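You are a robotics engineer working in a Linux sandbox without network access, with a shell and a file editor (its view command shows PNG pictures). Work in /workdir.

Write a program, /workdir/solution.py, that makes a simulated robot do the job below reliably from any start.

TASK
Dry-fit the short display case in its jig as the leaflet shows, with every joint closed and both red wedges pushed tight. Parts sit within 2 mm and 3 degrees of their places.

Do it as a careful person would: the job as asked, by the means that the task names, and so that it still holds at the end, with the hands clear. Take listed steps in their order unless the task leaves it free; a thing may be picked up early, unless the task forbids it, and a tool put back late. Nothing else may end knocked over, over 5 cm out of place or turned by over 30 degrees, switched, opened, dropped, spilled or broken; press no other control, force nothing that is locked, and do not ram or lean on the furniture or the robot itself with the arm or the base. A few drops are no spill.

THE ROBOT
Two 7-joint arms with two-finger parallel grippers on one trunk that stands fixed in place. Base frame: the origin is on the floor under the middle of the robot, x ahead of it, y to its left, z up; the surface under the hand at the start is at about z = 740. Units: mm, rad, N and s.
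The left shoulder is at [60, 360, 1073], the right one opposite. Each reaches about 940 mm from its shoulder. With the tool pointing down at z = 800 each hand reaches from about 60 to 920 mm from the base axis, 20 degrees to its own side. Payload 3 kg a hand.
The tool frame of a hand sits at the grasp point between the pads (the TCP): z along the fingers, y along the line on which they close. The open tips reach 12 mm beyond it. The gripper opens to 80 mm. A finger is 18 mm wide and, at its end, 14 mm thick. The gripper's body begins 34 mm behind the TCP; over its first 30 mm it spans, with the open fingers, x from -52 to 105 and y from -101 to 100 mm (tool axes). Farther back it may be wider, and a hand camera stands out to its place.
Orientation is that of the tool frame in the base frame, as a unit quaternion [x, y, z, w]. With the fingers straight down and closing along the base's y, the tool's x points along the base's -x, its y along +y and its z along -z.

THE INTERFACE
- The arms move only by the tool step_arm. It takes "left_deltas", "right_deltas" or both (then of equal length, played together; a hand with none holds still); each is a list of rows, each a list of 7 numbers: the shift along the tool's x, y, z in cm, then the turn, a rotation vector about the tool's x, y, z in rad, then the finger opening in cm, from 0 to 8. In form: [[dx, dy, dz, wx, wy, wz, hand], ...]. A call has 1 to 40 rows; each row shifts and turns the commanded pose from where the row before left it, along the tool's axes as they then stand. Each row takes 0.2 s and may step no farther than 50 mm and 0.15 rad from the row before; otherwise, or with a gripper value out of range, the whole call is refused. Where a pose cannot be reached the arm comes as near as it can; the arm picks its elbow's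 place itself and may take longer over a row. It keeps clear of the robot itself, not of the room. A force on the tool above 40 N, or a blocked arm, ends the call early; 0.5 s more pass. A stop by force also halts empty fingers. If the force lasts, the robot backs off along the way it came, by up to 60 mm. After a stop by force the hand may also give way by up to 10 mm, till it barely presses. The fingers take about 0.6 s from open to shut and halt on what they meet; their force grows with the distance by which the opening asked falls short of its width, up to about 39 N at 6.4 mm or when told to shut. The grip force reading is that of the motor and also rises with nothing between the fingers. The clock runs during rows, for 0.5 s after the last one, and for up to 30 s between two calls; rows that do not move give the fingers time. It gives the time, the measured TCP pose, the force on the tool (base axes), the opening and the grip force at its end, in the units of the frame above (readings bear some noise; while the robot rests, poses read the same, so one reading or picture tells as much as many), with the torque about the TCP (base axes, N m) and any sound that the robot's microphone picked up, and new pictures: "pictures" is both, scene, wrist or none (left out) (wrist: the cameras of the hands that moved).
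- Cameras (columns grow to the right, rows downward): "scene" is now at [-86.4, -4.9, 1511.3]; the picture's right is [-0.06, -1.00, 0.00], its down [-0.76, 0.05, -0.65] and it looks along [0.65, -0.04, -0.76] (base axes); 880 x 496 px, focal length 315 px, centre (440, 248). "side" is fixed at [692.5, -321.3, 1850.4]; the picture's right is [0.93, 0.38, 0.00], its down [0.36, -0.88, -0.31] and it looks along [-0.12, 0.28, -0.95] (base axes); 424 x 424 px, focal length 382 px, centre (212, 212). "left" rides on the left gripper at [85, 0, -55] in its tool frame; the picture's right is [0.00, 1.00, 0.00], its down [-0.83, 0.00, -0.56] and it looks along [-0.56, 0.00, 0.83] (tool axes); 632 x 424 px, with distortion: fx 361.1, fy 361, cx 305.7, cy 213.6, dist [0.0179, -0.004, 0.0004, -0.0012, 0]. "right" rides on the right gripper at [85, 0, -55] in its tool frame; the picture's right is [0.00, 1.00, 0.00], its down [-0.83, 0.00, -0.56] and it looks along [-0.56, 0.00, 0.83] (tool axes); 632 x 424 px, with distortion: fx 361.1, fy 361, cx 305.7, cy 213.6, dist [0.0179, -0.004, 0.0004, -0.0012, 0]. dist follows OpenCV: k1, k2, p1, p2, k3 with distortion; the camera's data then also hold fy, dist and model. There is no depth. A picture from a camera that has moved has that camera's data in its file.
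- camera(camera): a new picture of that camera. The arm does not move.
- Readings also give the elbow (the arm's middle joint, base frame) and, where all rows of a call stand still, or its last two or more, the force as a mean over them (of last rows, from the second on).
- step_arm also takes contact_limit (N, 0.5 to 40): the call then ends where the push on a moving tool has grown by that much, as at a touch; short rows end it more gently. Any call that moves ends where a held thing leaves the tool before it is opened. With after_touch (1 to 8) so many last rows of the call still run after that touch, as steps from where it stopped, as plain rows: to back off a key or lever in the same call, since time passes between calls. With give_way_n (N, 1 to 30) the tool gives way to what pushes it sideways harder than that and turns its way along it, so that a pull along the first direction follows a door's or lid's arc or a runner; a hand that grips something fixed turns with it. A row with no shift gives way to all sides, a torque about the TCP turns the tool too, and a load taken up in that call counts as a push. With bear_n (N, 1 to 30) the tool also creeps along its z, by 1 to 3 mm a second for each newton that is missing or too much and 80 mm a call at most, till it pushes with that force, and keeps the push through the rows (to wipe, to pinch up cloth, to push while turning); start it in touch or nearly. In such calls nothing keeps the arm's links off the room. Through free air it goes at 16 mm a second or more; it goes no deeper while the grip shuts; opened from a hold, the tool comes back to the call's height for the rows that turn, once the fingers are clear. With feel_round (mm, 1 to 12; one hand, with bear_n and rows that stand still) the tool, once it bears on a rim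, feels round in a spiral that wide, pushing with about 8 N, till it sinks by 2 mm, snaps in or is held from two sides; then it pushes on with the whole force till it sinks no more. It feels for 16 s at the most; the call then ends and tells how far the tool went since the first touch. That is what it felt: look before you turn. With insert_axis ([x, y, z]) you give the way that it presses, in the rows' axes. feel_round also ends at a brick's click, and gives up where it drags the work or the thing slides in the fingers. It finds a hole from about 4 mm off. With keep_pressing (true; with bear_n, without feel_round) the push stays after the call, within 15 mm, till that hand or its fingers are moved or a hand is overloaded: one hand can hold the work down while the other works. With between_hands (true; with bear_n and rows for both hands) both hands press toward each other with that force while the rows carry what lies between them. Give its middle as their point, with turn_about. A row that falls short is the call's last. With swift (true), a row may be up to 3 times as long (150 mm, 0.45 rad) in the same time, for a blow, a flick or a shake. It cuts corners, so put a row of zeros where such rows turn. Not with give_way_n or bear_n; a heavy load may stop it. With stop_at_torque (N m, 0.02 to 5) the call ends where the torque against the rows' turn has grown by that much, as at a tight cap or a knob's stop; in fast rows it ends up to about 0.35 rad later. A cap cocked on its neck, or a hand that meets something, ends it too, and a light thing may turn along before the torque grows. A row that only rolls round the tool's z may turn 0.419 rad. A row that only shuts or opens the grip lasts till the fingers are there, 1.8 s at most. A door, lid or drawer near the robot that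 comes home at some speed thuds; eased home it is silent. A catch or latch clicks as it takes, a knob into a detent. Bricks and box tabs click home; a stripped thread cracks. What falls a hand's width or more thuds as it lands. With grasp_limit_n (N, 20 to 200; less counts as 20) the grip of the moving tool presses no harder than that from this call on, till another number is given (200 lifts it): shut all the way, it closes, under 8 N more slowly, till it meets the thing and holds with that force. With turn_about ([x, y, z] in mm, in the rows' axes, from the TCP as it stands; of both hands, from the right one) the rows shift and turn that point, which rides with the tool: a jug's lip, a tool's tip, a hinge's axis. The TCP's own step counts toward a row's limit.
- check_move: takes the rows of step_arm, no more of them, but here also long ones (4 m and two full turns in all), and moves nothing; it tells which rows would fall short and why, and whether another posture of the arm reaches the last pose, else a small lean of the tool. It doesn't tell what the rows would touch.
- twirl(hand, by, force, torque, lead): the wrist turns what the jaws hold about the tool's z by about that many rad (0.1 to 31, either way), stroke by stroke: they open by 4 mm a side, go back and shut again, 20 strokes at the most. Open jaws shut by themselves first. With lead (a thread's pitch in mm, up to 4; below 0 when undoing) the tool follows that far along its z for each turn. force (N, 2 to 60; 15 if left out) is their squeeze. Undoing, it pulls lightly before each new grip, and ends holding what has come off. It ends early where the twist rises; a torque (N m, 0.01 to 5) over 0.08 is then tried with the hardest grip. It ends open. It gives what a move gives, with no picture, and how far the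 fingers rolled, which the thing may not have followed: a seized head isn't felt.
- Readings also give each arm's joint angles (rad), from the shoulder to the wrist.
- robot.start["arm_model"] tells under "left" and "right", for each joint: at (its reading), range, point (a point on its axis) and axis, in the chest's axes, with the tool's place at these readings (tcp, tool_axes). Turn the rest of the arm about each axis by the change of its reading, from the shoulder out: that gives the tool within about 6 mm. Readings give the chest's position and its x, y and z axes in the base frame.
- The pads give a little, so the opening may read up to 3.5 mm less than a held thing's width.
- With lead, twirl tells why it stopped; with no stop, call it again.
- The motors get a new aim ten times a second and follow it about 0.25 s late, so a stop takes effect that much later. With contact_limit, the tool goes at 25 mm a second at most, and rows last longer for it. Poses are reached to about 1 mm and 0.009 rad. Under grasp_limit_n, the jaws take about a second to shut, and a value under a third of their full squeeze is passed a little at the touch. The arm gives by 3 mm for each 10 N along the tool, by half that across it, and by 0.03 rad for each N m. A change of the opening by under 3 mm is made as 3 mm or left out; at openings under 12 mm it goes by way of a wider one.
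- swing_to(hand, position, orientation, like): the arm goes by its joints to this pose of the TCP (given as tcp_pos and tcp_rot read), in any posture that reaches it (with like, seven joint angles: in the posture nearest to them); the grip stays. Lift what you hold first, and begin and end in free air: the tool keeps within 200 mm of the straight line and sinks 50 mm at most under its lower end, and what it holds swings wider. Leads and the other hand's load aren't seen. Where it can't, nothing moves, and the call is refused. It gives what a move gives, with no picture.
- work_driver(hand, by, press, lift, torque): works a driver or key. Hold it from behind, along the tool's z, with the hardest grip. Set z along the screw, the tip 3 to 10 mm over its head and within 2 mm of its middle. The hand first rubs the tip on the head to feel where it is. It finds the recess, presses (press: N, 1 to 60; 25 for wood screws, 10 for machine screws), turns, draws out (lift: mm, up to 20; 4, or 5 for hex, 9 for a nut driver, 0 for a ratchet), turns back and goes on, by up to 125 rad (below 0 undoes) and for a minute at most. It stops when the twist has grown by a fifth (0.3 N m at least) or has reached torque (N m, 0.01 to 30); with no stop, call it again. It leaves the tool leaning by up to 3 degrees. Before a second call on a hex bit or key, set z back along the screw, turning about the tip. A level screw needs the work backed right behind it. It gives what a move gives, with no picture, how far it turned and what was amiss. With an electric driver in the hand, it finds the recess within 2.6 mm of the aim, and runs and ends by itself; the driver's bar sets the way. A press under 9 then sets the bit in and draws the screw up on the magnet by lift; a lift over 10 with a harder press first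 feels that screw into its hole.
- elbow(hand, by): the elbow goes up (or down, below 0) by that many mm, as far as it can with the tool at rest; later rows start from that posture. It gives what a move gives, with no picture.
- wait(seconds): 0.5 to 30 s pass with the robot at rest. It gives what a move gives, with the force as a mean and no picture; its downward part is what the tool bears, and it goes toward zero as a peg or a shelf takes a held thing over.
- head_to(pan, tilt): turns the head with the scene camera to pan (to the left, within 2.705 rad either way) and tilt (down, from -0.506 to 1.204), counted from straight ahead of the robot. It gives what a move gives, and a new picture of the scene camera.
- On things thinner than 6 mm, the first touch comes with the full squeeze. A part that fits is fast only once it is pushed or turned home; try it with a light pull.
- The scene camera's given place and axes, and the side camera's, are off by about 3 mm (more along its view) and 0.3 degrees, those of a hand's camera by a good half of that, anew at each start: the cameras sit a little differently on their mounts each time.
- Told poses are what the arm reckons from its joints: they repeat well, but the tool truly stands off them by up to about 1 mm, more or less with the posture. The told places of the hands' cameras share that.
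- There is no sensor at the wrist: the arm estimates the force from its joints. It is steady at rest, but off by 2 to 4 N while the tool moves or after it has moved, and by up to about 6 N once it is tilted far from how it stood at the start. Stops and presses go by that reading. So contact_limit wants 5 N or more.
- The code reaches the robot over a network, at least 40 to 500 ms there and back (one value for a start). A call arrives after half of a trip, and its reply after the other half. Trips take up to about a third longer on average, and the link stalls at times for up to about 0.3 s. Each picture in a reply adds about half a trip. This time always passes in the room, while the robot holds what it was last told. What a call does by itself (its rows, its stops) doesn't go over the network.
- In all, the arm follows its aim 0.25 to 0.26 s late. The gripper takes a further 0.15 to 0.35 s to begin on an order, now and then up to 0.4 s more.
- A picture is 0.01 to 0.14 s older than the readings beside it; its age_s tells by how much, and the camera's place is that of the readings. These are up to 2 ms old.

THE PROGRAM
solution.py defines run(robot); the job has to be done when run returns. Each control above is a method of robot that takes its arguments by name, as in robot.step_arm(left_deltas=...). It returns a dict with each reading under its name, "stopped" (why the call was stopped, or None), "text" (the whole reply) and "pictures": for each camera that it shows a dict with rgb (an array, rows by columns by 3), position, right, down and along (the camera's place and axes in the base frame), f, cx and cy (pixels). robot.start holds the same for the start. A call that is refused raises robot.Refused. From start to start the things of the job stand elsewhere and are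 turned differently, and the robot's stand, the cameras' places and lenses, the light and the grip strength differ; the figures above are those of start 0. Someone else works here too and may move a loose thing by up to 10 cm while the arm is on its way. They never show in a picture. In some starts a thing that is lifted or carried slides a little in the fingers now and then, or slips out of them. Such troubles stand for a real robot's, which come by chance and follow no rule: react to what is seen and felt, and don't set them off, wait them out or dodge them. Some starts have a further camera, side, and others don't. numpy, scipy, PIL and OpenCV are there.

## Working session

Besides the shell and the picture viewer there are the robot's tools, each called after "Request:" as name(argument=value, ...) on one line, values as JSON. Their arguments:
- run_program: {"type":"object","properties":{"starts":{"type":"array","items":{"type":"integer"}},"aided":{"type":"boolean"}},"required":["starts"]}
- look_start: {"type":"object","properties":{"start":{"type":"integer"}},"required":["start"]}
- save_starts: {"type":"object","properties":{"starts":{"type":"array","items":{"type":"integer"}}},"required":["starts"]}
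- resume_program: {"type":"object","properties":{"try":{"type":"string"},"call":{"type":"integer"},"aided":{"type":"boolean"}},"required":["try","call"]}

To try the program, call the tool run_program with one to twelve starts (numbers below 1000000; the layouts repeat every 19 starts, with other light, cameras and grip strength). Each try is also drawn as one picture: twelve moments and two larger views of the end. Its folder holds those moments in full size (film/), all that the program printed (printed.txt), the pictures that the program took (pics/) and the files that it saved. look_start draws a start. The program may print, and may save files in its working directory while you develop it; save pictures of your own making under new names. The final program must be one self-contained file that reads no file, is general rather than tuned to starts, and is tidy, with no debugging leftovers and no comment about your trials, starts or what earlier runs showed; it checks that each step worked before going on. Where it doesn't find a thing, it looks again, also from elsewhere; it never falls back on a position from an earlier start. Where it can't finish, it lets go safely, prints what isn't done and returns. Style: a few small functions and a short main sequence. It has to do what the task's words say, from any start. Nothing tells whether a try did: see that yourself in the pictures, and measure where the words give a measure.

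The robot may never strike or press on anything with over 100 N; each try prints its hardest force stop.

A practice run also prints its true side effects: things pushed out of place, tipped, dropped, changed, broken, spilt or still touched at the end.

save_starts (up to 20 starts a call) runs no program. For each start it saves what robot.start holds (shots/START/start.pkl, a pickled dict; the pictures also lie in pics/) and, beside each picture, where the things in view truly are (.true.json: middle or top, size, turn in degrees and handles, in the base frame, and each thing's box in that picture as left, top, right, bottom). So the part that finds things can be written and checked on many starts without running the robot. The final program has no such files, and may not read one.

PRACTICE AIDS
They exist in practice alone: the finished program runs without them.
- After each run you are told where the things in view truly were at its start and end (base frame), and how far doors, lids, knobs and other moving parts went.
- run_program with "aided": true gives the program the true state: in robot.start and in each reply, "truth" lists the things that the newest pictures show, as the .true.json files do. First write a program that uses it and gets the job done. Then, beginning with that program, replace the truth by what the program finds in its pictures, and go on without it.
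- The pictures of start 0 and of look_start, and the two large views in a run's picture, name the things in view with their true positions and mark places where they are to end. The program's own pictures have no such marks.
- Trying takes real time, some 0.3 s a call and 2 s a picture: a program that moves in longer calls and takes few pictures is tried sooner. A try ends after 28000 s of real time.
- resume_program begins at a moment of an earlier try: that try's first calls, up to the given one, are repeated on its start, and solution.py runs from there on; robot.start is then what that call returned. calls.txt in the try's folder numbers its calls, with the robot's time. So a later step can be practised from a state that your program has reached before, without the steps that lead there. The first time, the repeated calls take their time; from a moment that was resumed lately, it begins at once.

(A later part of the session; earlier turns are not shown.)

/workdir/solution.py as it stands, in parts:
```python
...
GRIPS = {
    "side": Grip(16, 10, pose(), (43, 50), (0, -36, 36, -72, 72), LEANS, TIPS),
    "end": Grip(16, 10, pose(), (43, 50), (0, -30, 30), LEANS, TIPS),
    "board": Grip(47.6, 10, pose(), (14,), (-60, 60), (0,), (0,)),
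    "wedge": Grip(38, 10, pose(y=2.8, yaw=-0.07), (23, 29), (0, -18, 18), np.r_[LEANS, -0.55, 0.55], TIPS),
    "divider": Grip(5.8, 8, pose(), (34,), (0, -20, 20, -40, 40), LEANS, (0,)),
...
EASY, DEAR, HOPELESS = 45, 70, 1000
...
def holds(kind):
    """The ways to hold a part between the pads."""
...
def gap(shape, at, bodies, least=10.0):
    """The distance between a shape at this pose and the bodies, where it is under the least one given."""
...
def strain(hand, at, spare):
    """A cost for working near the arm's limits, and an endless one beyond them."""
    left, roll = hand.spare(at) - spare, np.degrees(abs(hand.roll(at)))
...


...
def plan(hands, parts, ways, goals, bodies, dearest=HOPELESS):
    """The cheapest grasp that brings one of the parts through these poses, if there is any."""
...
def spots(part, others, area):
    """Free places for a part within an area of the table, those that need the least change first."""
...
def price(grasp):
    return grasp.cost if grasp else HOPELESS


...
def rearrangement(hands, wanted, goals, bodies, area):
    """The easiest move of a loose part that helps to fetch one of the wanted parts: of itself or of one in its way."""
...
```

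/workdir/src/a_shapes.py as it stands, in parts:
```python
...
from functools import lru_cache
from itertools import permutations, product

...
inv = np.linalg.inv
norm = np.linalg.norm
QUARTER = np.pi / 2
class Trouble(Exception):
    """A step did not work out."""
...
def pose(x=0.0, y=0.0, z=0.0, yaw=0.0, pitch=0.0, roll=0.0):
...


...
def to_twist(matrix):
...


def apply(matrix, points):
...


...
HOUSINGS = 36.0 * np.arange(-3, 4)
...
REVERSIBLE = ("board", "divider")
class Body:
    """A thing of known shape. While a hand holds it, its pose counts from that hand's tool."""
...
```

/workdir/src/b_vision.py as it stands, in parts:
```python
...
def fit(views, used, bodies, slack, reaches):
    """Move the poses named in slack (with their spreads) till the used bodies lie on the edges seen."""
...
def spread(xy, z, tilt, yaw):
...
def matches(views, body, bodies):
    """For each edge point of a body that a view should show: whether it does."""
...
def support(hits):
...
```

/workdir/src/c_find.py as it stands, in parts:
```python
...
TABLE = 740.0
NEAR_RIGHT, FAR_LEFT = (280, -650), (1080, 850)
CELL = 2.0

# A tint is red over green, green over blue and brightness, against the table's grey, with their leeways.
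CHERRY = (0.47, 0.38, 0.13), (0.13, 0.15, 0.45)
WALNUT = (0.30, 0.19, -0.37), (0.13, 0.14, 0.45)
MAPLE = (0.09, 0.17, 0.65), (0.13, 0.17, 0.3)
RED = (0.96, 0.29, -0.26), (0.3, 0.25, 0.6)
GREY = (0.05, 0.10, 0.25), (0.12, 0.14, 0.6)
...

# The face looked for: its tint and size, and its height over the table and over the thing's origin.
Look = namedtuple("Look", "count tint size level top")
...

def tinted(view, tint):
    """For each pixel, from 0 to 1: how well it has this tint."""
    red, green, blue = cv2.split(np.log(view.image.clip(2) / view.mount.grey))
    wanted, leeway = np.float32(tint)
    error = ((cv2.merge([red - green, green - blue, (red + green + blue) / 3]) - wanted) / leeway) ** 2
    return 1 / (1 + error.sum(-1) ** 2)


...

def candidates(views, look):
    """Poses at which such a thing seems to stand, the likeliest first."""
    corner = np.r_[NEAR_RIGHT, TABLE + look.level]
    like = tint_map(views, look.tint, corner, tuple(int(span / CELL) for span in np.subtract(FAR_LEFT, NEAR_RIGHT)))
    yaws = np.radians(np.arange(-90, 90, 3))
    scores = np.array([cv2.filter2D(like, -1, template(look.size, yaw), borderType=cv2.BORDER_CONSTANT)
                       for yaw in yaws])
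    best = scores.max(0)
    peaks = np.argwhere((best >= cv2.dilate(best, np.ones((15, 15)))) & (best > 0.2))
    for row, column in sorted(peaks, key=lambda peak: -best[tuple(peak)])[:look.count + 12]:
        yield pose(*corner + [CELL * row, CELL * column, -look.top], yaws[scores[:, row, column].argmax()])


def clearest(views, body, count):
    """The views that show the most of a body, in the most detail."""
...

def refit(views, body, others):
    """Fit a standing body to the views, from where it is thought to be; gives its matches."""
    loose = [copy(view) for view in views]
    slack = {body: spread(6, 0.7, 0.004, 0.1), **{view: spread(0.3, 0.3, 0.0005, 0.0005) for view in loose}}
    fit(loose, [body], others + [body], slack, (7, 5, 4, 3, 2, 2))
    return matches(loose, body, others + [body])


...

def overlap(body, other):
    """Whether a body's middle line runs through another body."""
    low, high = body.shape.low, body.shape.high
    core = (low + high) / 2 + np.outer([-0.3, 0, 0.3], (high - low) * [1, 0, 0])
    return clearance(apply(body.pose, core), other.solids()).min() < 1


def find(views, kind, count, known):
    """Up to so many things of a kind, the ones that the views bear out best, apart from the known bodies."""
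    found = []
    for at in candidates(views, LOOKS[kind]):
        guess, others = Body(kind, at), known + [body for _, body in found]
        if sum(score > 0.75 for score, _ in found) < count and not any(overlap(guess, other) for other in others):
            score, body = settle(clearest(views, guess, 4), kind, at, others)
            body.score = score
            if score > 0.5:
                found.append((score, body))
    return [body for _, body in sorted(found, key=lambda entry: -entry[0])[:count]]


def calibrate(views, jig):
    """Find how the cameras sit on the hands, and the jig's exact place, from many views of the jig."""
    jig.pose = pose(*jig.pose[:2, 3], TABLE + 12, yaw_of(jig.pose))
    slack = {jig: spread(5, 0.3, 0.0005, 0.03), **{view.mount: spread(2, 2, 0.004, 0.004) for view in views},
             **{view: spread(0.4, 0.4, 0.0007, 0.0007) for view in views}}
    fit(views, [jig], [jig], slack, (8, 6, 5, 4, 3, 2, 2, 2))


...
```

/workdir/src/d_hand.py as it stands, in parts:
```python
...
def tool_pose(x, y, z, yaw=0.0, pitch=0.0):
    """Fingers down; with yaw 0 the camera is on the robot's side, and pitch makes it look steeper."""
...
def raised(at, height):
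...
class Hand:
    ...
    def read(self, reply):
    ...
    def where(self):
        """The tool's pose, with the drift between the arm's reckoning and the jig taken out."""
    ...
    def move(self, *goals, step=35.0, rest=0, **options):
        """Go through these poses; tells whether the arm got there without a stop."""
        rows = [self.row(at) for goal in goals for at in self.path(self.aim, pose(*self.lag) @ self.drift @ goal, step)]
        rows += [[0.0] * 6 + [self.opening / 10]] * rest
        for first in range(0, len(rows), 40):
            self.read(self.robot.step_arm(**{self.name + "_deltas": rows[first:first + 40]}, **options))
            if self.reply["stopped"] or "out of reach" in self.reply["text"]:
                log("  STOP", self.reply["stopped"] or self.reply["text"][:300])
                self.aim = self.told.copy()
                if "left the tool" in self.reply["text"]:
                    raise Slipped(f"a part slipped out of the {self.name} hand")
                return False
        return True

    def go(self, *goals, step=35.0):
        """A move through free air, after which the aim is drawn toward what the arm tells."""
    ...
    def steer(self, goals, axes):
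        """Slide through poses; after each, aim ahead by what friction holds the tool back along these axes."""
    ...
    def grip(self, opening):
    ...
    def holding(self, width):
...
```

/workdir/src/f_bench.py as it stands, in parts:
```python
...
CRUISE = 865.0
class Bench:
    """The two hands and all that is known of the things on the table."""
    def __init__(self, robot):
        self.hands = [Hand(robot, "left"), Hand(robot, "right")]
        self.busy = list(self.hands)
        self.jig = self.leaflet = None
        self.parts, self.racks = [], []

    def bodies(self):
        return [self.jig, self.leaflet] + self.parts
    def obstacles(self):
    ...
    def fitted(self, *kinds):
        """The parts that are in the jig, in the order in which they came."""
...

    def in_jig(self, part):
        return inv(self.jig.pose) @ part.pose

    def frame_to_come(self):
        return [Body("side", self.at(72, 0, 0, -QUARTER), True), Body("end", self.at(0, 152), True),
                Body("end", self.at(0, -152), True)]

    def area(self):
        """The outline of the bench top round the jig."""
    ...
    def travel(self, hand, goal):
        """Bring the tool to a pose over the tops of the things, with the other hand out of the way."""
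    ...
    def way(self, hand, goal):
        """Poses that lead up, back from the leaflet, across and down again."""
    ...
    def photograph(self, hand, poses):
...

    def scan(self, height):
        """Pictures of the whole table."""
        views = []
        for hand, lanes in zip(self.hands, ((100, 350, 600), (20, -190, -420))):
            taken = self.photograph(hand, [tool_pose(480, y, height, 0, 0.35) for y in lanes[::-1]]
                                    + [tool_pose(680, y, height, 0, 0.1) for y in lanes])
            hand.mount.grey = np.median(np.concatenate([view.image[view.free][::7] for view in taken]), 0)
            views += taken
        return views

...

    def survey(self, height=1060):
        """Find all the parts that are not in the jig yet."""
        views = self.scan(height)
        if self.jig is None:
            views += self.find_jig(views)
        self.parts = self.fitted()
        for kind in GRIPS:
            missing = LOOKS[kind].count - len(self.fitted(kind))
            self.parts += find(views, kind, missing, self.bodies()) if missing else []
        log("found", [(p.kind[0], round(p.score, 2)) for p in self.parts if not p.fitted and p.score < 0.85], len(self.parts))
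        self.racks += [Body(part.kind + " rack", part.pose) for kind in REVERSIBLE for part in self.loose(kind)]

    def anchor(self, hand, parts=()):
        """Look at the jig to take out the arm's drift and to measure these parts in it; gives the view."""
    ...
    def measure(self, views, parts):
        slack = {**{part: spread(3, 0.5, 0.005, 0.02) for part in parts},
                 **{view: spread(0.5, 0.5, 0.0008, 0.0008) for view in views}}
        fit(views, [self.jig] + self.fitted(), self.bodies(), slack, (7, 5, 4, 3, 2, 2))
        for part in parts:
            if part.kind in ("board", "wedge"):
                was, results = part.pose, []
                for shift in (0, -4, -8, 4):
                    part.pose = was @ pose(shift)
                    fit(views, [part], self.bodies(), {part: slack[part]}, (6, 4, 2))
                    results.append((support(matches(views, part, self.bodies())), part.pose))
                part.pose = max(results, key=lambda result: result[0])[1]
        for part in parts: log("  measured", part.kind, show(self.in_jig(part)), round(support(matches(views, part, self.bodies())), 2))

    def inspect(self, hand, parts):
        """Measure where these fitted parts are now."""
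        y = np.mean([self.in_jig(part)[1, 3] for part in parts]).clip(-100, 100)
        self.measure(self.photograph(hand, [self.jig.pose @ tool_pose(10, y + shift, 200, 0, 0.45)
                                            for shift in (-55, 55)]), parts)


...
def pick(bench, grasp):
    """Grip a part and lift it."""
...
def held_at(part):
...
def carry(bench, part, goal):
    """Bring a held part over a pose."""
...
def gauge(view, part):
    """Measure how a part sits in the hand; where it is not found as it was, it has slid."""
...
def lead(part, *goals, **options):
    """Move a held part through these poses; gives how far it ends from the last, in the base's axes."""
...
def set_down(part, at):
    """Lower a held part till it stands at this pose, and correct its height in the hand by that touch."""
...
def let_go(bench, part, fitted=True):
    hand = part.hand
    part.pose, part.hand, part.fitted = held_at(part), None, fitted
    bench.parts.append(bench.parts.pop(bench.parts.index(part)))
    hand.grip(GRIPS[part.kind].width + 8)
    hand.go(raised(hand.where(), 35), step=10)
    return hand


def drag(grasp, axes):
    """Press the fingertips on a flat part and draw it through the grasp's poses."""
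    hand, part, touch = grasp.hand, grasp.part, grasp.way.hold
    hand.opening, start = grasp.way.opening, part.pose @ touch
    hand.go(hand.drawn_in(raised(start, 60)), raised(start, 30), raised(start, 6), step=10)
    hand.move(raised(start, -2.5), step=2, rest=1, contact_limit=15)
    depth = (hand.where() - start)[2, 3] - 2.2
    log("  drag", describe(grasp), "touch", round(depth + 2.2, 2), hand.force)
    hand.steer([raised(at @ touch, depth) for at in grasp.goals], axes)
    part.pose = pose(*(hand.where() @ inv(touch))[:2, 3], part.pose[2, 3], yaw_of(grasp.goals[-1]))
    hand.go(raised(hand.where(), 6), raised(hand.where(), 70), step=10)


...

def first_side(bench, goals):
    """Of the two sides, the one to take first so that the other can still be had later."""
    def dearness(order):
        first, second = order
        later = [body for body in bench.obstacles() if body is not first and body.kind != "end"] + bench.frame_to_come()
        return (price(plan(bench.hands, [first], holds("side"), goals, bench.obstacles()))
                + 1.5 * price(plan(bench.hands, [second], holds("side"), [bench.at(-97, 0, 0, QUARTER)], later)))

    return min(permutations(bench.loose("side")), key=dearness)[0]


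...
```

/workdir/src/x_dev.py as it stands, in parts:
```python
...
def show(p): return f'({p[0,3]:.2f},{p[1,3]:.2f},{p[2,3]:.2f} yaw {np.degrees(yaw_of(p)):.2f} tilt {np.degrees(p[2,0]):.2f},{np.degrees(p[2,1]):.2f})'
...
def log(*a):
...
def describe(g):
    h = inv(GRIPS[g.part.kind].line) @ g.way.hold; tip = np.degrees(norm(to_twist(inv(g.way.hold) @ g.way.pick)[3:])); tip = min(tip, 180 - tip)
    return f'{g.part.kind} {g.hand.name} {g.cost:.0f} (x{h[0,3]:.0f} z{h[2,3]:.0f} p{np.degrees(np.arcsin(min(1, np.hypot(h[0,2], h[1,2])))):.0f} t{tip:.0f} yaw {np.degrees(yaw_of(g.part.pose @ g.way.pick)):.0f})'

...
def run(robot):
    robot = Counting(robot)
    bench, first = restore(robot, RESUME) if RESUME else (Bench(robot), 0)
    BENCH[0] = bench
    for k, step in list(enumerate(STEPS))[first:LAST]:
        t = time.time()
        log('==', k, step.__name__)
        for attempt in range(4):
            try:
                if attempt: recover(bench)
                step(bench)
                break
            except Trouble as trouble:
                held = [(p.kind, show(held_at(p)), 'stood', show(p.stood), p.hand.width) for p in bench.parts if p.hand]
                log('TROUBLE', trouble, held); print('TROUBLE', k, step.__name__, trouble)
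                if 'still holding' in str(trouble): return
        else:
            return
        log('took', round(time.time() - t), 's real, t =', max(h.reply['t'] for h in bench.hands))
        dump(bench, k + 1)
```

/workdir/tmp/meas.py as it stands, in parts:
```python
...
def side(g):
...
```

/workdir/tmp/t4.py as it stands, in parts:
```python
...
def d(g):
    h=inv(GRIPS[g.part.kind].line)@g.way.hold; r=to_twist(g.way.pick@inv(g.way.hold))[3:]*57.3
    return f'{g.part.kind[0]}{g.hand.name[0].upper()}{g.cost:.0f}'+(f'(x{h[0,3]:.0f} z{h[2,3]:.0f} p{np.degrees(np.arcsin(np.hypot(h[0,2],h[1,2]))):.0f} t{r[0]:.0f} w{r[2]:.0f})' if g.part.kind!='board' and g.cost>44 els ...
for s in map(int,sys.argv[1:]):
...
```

```bash
cd /workdir && python - <<'EOF'
s=open('src/c_find.py').read()
a=s.index("# The face looked for"); b=s.index("def tinted(")
s=s[:a]+'''# The top face looked for: its tint and size, its height over the thing's origin, and the heights over the
# table at which that origin may stand, the usual one first.
Look = namedtuple("Look", "count tint size top feet")
LOOKS = {
    "jig": Look(1, GREY, (116, 282), 6, (12,)),
    "side": Look(2, CHERRY, (320, 16), 52, (0, 12)),
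    "end": Look(2, CHERRY, (160, 16), 52, (0, 12)),
    "board": Look(6, WALNUT, (139, 47), 5.2, (16, 22, 0, 9, 34, 52, 64)),
    "wedge": Look(2, RED, (80, 40), 24, (0, 12, 22, 50, 64)),
    "divider": Look(7, MAPLE, (139, 6), 39.8, (9, 0, 24)),
}


'''+s[b:]
s=s.replace('''def candidates(views, look):
    """Poses at which such a thing seems to stand, the likeliest first."""
    corner = np.r_[NEAR_RIGHT, TABLE + look.level]''','''def candidates(views, look, foot):
    """Poses at which such a thing seems to stand, the likeliest first."""
    corner = np.r_[NEAR_RIGHT, TABLE + foot + look.top]''')
a=s.index("def refit("); b=s.index("def overlap(")
s=s[:a]+'''def refit(views, body, others, slack=LEVEL):
    """Fit a body to the views, from where it is thought to be; gives its matches."""
    loose = [copy(view) for view in views]
    slack = {body: slack, **{view: spread(0.3, 0.3, 0.0005, 0.0005) for view in loose}}
    fit(loose, [body], others + [body], slack, (7, 5, 4, 3, 2, 2))
    return matches(loose, body, others + [body])


def settle(views, kind, at, others, slack):
    """Fit a thing near this pose, whichever way round suits the views; gives it after its support."""
    results = []
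    for x, y in ((0, 0), (-5, 0), (5, 0), (0, -5), (0, 5), (-5, 5), (5, 5), (-5, -5), (5, -5)):
        for turn in (0,) if kind in REVERSIBLE else (0, np.pi):
            body = Body(kind, at @ pose(x, y, 0, turn) @ inv(GRIPS[kind].line) if kind == "wedge" else at @ pose(x, y, 0, turn))
            hits = refit(views, body, others, slack)
            results.append(((hits - 0.5).sum(), support(hits), body))
        _, score, best = max(results, key=lambda result: result[0])
        if score > 0.9 or score < 0.3 or (score > 0.8 and len(results) >= 6):
            break
    best.score = score
    return score, best


'''+s[b:]
a=s.index("def find(views"); b=s.index("def calibrate(")
s=s[:a]+'''def find(views, kind, count, known):
    """Up to so many things of a kind, the ones that the views bear out best, apart from the known bodies."""
    look, sure, unsure = LOOKS[kind], [], []
    for foot in look.feet:
        for at in candidates(views, look, foot) if len(sure) < count else ():
            guess = Body(kind, at)
            if len(sure) < count and not any(overlap(guess, other) for other in known + sure):
                score, body = settle(clearest(views, guess, 4), kind, at, known + sure, LEVEL if foot == look.feet[0] else ASKEW)
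                if score > 0.75 and not any(overlap(body, other) for other in sure):
                    sure.append(body)
                elif score > 0.55:
                    unsure.append((score, body))
    for _, body in sorted(unsure, key=lambda entry: -entry[0]):
        if len(sure) < count and not any(overlap(body, other) for other in sure):
            sure.append(body)
    return sure


'''+s[b:]
s=s.replace("CELL = 2.0\n","CELL = 2.0\nLEVEL, ASKEW = spread(6, 0.7, 0.004, 0.1), spread(6, 5, 0.08, 0.1)\n")
open('src/c_find.py','w').write(s)

s=open('src/f_bench.py').read()
s=s.replace('''    def in_jig(self, part):
        return inv(self.jig.pose) @ part.pose
''','''    def in_jig(self, part):
        return inv(self.jig.pose) @ part.pose

    def place(self, part):
        return self.in_jig(part)[:2, 3]
''')
s=s.replace('''    def scan(self, height):
        """Pictures of the whole table."""
        views = []
        for hand, lanes in zip(self.hands, ((100, 350, 600), (20, -190, -420))):
            taken = self.photograph(hand, [tool_pose(480, y, height, 0, 0.35) for y in lanes[::-1]]
                                    + [tool_pose(680, y, height, 0, 0.1) for y in lanes])''','''    def scan(self):
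        """Pictures of the whole table, each time from other places."""
        views, shift = [], pose(*next(self.outlooks))
        for hand, lanes in zip(self.hands, ((100, 350, 600), (20, -190, -420))):
            taken = self.photograph(hand, [shift @ tool_pose(480, y, 1060, 0, 0.35) for y in lanes[::-1]]
                                    + [shift @ tool_pose(680, y, 1060, 0, 0.1) for y in lanes])''')
s=s.replace("        self.parts, self.racks = [], []\n","        self.parts, self.racks = [], []\n        self.outlooks = cycle([(0, 0, 0), (30, -50, -40), (-30, 40, -40)])\n")
s=s.replace('''    def survey(self, height=1060):
        """Find all the parts that are not in the jig yet."""
        views = self.scan(height)
''','''    def survey(self, close=()):
        """Find all the parts that are not in the jig yet."""
        views = self.scan() + list(close)
''')
s=s.replace("[(p.kind[0], round(p.score, 2)) for p in self.parts if not p.fitted and p.score < 0.85]","[(p.kind, round(float(p.score), 2), show(p.pose)) for p in self.parts if not p.fitted and (p.score < 0.8 or abs(p.pose[2, 3] - TABLE - LOOKS[p.kind].feet[0]) > 2)]")
s=s.replace('''        self.racks += [Body(part.kind + " rack", part.pose) for kind in REVERSIBLE for part in self.loose(kind)]
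''','''        self.racks = self.racks or [Body(part.kind + " rack", part.pose) for kind in REVERSIBLE for part in self.loose(kind)]
''')
a=s.index("        for part in parts:\n            if part.kind in (\"board\", \"wedge\"):"); b=s.index("        for part in parts: log(")
s=s[:a]+'''        for part in parts:
            if part.kind in ("board", "wedge") and len(parts) == 1:
                was, results = part.pose, []
                for shift in (0, -4, 4, -8, 8):
                    part.pose = was @ pose(shift)
                    fit(views, [part], self.bodies(), {part: slack[part]}, (6, 4, 2))
                    results.append(((matches(views, part, self.bodies()) - 0.5).sum() - 0.3 * abs(shift), part.pose))
                part.pose = max(results, key=lambda result: result[0])[1]
'''+s[b:]
s=s.replace("y = np.mean([self.in_jig(part)[1, 3] for part in parts])","y = np.mean([self.place(part)[1] for part in parts])")
s=s.replace("    hand.grip(GRIPS[part.kind].width + 8)","    hand.grip(release(part.kind))")
a=s.index("def drag("); b=s.index("def first_side(")
s=s[:a]+'''def put_aside(bench, part, at):
    carry(bench, part, at)
    set_down(part, at)
    let_go(bench, part, False)


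'''+s[b:]
a=s.index("def first_side(")
s=s[:a]+'''def first_side(bench, goal):
    """Of the two sides, the one to take first so that the other can still be had later."""
    def dearness(order):
        first, second = order
        later = [body for body in bench.obstacles() if body is not first and body.kind != "end"] + bench.frame_to_come()
        return (price(plan(bench.hands, [first], holds("side"), goal, bench.obstacles()))
                + 1.5 * price(plan(bench.hands, [second], holds("side"), bench.at(-97, 0, 0, QUARTER), later)))

    return min(permutations(bench.loose("side")), key=dearness)[0]


def wanted(bench, kind, goal):
    """The loose parts of a kind that should be taken first."""
    parts = bench.loose(kind)
    if not parts:
        raise Trouble(f"no {kind} was found")
    strays = [part for part in parts if part.pose[2, 3] > TABLE + LOOKS[kind].feet[0] + 3
              or gap(part.shape, part.pose, [bench.jig]) < 3]
    if strays and plan(bench.hands, strays, holds(kind), None, bench.obstacles()):
        return strays
    return [first_side(bench, goal)] if kind == "side" and len(parts) == 2 else parts


def fetch(bench, kind, goal):
    """Pick up a loose part that can be brought to this pose, and hold it over that."""
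    for moves_left in (3, 2, 1, 0):
        parts = wanted(bench, kind, goal)
        grasp = plan(bench.hands, parts, holds(kind), goal, bench.obstacles())
        if price(grasp) < DEAR or not moves_left:
            break
        move = rearrangement(bench.hands, parts, goal, bench.obstacles() + bench.frame_to_come(), bench.area())
        if price(move) >= price(grasp):
            break
        log("relocate", describe(move), "to", show(move.goal))
        pick(bench, move)
        put_aside(bench, move.part, move.goal)
    if grasp is None:
        raise Trouble(f"no {kind} can be gripped")
    pick(bench, grasp)
    carry(bench, grasp.part, goal)
    gauge(bench.anchor(grasp.hand), grasp.part)
    return grasp.part


def push(bench, part, touch, axis, target, force, opening=0.0):
    """Push a part in the jig along an axis, till it is at the target or resists with this force; tells which.

    The touch is the tool's pose as it meets the part, counted from the part's place in the jig's axes.
    """
    def tool(along):
        return bench.at(*np.where(np.arange(2) == axis, along, place)) @ touch

    place, flat = bench.place(part), [part] * (part.kind in ("board", "wedge"))
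    hand = min(bench.hands, key=lambda hand: strain(hand, tool(target), 10) + 30 * (hand not in bench.busy))
    hand.opening = opening
    bench.travel(hand, raised(tool(place[axis] - 3.5), 75))
    bench.anchor(hand, flat)
    place = bench.place(part)
    start = tool(place[axis] - 3.5)
    hand.go(raised(start, 55 - touch[2, 3] / 2))
    if not hand.move(start, step=5, rest=1, contact_limit=8):
        raise Trouble(f"the fingers met something beside the {part.kind}")
    slowly = target - 4 - force / 1.2
    free = slowly < place[axis] or hand.move(tool(slowly), step=3.5, contact_limit=8)
    free = hand.move(tool(target), step=1, rest=1, contact_limit=force) and free
    reached = (inv(bench.jig.pose) @ hand.where() @ inv(touch))[axis, 3]
    log("  push", part.kind, axis, free, round(place[axis], 2), "->", round(reached, 2), "of", round(target, 2), hand.force, hand.name)
    hand.go(tool(reached - 4), raised(tool(reached - 4), 75), step=12)
    if flat:
        part.pose = tool(max(reached, place[axis])) @ inv(tool(place[axis])) @ part.pose
        bench.anchor(hand, flat)
    return not free or target - reached > force / 8


def free_hands(bench):
    """Stand what a hand still holds on a free place, and lift the hands."""
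    for part in [part for part in bench.parts if part.hand]:
        hand, others = part.hand, [body for body in bench.obstacles() if body is not part]
        if hand.holding(GRIPS[part.kind].width):
            for at in spots(part.shape, part.stood, others + bench.frame_to_come(), bench.area()):
                if strain(hand, at @ inv(part.pose), 20) < np.inf and can_put(part, inv(part.pose), at, others):
                    put_aside(bench, part, at)
                    break
        part.hand = None
    for hand in bench.busy:
        hand.go(raised(hand.where(), max(CRUISE - hand.where()[2, 3], 0)), step=15)


def recover(bench):
    """Free the hands and look for the loose parts anew, closely where one has been lost."""
    lost = [(part.hand, held_at(part)[:2, 3]) for part in bench.parts
            if part.hand and not part.hand.holding(GRIPS[part.kind].width)]
    free_hands(bench)
    close = [view for hand, (x, y) in lost for view in bench.photograph(
        hand, [tool_pose(min(x, bench.leaflet.pose[0, 3] - 90) + dx, y + dy, 920, 0, pitch)
               for dx, dy, pitch in ((-40, 0, 0.1), (20, 70, 0.45), (20, -70, 0.45))])]
    bench.survey(close)
'''
open('src/f_bench.py','w').write(s)

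s=open('src/a_shapes.py').read()
s=s.replace("from itertools import permutations","from itertools import cycle, permutations")
open('src/a_shapes.py','w').write(s)
s=open('src/d_hand.py').read()
s=s.replace('''log("  STOP", self.reply["stopped"] or self.reply["text"][:300])''','''log("  STOP", (self.reply["stopped"] or " ".join(l for l in self.reply["text"].split("\\n") if "reach" in l))[:110], self.force, self.told[:3, 3])''')
open('src/d_hand.py','w').write(s)
EOF
cat > src/g_steps.py <<'EOF'

# ---------------------------------------------------------------- the leaflet's steps

SIDEWAYS, FREELY = np.array([0, 1, 0]), np.zeros(3)
FORWARD, LEFTWARD = 0, 1
WEDGE_BLOCKS = 110, -90


def far_side(bench):
    start = bench.at(69.5, -3, 0, -QUARTER)
    part = fetch(bench, "side", start)
    set_down(part, start)
    steer(part, [bench.at(x, -1.2, -0.3, -QUARTER) for x in (71, 74)], SIDEWAYS)
    bench.inspect(let_go(bench, part), [part])


def slide_in(bench, part, x, ys, yaw, axes):
    """Slide a held part forward into its joints, which end at x; ys are the lines to try."""
    for y in ys:
        steer(part, [bench.at(x - back, y, -0.8, yaw) for back in (26, 22, 18)], axes)
        if lead(part, bench.at(x - 12, y, -0.8, yaw), step=1, contact_limit=12)[0] > -2:
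            if lead(part, bench.at(x + 2, y, -0.8, yaw), step=1.5, contact_limit=20)[0] > -3.5:
                return
    lead(part, bench.at(x - 26, ys[0], 0, yaw), step=2, contact_limit=20)
    raise Trouble(f"the {part.kind} does not go into its joint")


def left_end(bench):
    start = bench.at(-27, 150.5, 0)
    part = fetch(bench, "end", start)
    set_down(part, start)
    slide_in(bench, part, 0.5, (153.3, 152.6, 153.8), 0, FREELY)
    let_go(bench, part)


def close_corner(bench):
    push(bench, bench.fitted("side")[0], tool_pose(-4.6, -174.5, 28), LEFTWARD, 6.5, 12)
    bench.inspect(bench.busy[0], bench.fitted())


def board_line(bench, number):
    return bench.place(bench.fitted("side")[0])[1] + 119.5 - 47.8 * number


def lay_board(bench):
    """The first board is laid a finger's room from the end, the others beside the one before."""
    number = len(bench.fitted("board"))
    y = board_line(bench, number)
    start = bench.at(-22, y - (1.5 if number else 33), 6)
    part = fetch(bench, "board", start)
    set_down(part, start)
    if number:
        steer(part, [bench.at(x, y, 5.7) for x in (-21.5, -21)], SIDEWAYS)
    let_go(bench, part)


def seat_board(bench):
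    part, line = bench.fitted("board")[-1], board_line(bench, len(bench.fitted("board")) - 1)
    log("  line", round(line, 2))
    for _ in range(5):
        x, y = bench.place(part)
        if y < line - 1:
            push(bench, part, tool_pose(0, -38, 20.6), LEFTWARD, line + 0.8, 6)
        elif x < -0.3:
            push(bench, part, tool_pose(-78.6, -4, 20.6), FORWARD, 3.5, 8)
        else:
            return
    raise Trouble("a board does not go into the groove")


def right_end(bench):
    y = bench.place(bench.fitted("side")[0])[1] - 153.2
    start = bench.at(-27, y - 1, 0, np.pi)
    part = fetch(bench, "end", start)
    set_down(part, start)
    slide_in(bench, part, 0.5, y + np.array([0, 0.7, -0.7]), np.pi, SIDEWAYS)
    bench.inspect(let_go(bench, part), bench.fitted("end", "side"))


def near_side(bench):
    tips = [apply(bench.in_jig(end), np.array([[-72, 0, 0], [72, 0, 0]])) for end in bench.fitted("end")]
    y = np.mean([tip[tip[:, 0].argmin(), 1] for tip in tips])
    start = bench.at(-97, y, 0, QUARTER)
    part = fetch(bench, "side", start)
    set_down(part, start)
    slide_in(bench, part, -71.5, y + np.array([0, 0.7, -0.7]), QUARTER, SIDEWAYS)
    let_go(bench, part)


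def close_ends(bench):
    push(bench, bench.fitted("end")[1], tool_pose(0, 32, 29), LEFTWARD, -143, 20, 80.0)
    bench.inspect(bench.busy[0], bench.fitted("end", "side"))


def wedge_line(bench):
    return bench.place(bench.fitted("side")[1])[0] - 28.9


def lay_wedge(bench):
    """The first wedge is laid between the blocks, a finger's room from the case; the second beyond the case's end."""
    start = bench.at(*((wedge_line(bench) - 1.5, -176) if bench.fitted("wedge") else (-136, 20)), 0, -QUARTER)
    part = fetch(bench, "wedge", start)
    set_down(part, start)
    let_go(bench, part)


def drive_wedge(bench, number=-1):
    part, block = bench.fitted("wedge")[number], WEDGE_BLOCKS[:len(bench.fitted("wedge"))][number]
    if bench.place(part)[0] < wedge_line(bench) - 5:
        push(bench, part, tool_pose(-24.6, 0, 24, -0.137), FORWARD, wedge_line(bench) + 1, 6)
    resisted = push(bench, part, tool_pose(2.5, -54, 22), LEFTWARD, block + 16, 20)
    if not resisted or bench.place(part)[1] < block + 3:
        raise Trouble("a wedge is not tight")


def divider(bench):
    slot = HOUSINGS[len(bench.fitted("divider"))]
    far, near = [apply(side.pose, np.array([side.pose[1, 0] * -slot, -4.8, 52])) for side in bench.fitted("side")]
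    rim = pose(*(far + near)[:2] / 2, bench.jig.pose[2, 3] + 52, np.arctan2(*(far - near)[1::-1]))
    home = raised(rim, -40)

    def tilted(angle, y, z):
        return rim @ pose(0, y, z, roll=-angle) @ pose(0, -2.87)

    part = fetch(bench, "divider", home)
    part.hand.go(raised(tilted(0.2, 0, 0), 10) @ inv(part.pose), step=10)
    lead(part, tilted(0.2, 0, -3), step=2, contact_limit=15)
    lead(part, tilted(0.2, 3.6, -4.5), step=1.5, contact_limit=20)
    lead(part, tilted(0.1, 3.4, -6), tilted(0, 3, -8), step=1.5, contact_limit=20)
    lead(part, raised(home, 4), step=4, contact_limit=15)
    lead(part, raised(home, -3), step=1.5, contact_limit=15)
    let_go(bench, part)


def look(bench):
    bench.inspect(bench.busy[0], bench.fitted("side", "end", "wedge"))


def rest(bench):
    for _ in range(5):
        bench.busy[0].robot.wait(seconds=30)


def finish(bench):
    bench.inspect(bench.busy[0], bench.fitted("side", "end", "wedge", "divider"))


def again(bench):
    drive_wedge(bench, 0)
    drive_wedge(bench, 1)


STEPS = ([Bench.survey, far_side, left_end, close_corner] + [lay_board, seat_board] * 6
         + [right_end, near_side, close_ends] + [lay_wedge, drive_wedge] * 2 + [look, rest, look] + [divider] * 7 + [finish, again, look])
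EOF
sed -i 's/def look(bench)/def check(bench)/; s/\[look, rest, look\]/[check, rest, check]/; s/again, look\]/again, check]/' src/g_steps.py
python - <<'EOF'
s=open('/workdir/src/x_dev.py').read()
s=s.replace("tip = np.degrees(norm(to_twist(inv(g.way.hold) @ g.way.pick)[3:])); tip = min(tip, 180 - tip)","r = to_twist(g.way.pick @ inv(g.way.hold))[3:] * 57.3 * (g.part.kind not in REVERSIBLE)").replace("t{tip:.0f}","t{r[0]:.0f} w{r[2]:.0f}")
s=s.replace("                if 'still holding' in str(trouble): return\n","")
open('/workdir/src/x_dev.py','w').write(s)
EOF
./mk.sh && OMP_NUM_THREADS=1 python tmp/t2.py 2 2>&1 | cut -c1-200
```

```text
2 jig (637.36,59.13,753.12 yaw -0.10 tilt 0.02,-0.05) 0.76 7.4
   cal (638.80,59.08,752.07 yaw -0.05 tilt 0.01,0.00) [array([-0.03, -0.31,  3.63,  0.97,  1.42, -1.55]), array([-0.1 ,  1.74,  0.87, -1.36, -1.93,  0.31])] [0.16 0.19 0.12 0.19 0.19 0.15] 8.3
   leaflet (880.89,160.87,740.03 yaw 2.95 tilt 0.01,0.00) 14.1
Traceback (most recent call last):
  File "/workdir/tmp/t2.py", line 14, in <module>
    res.append(f'{d:.0f}/{a:.0f}[{b.score:.2f}]{b.margin if kind in ("side","end","wedge") else ""}')
                                                ^^^^^^^^
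AttributeError: 'Body' object has no attribute 'margin'
```

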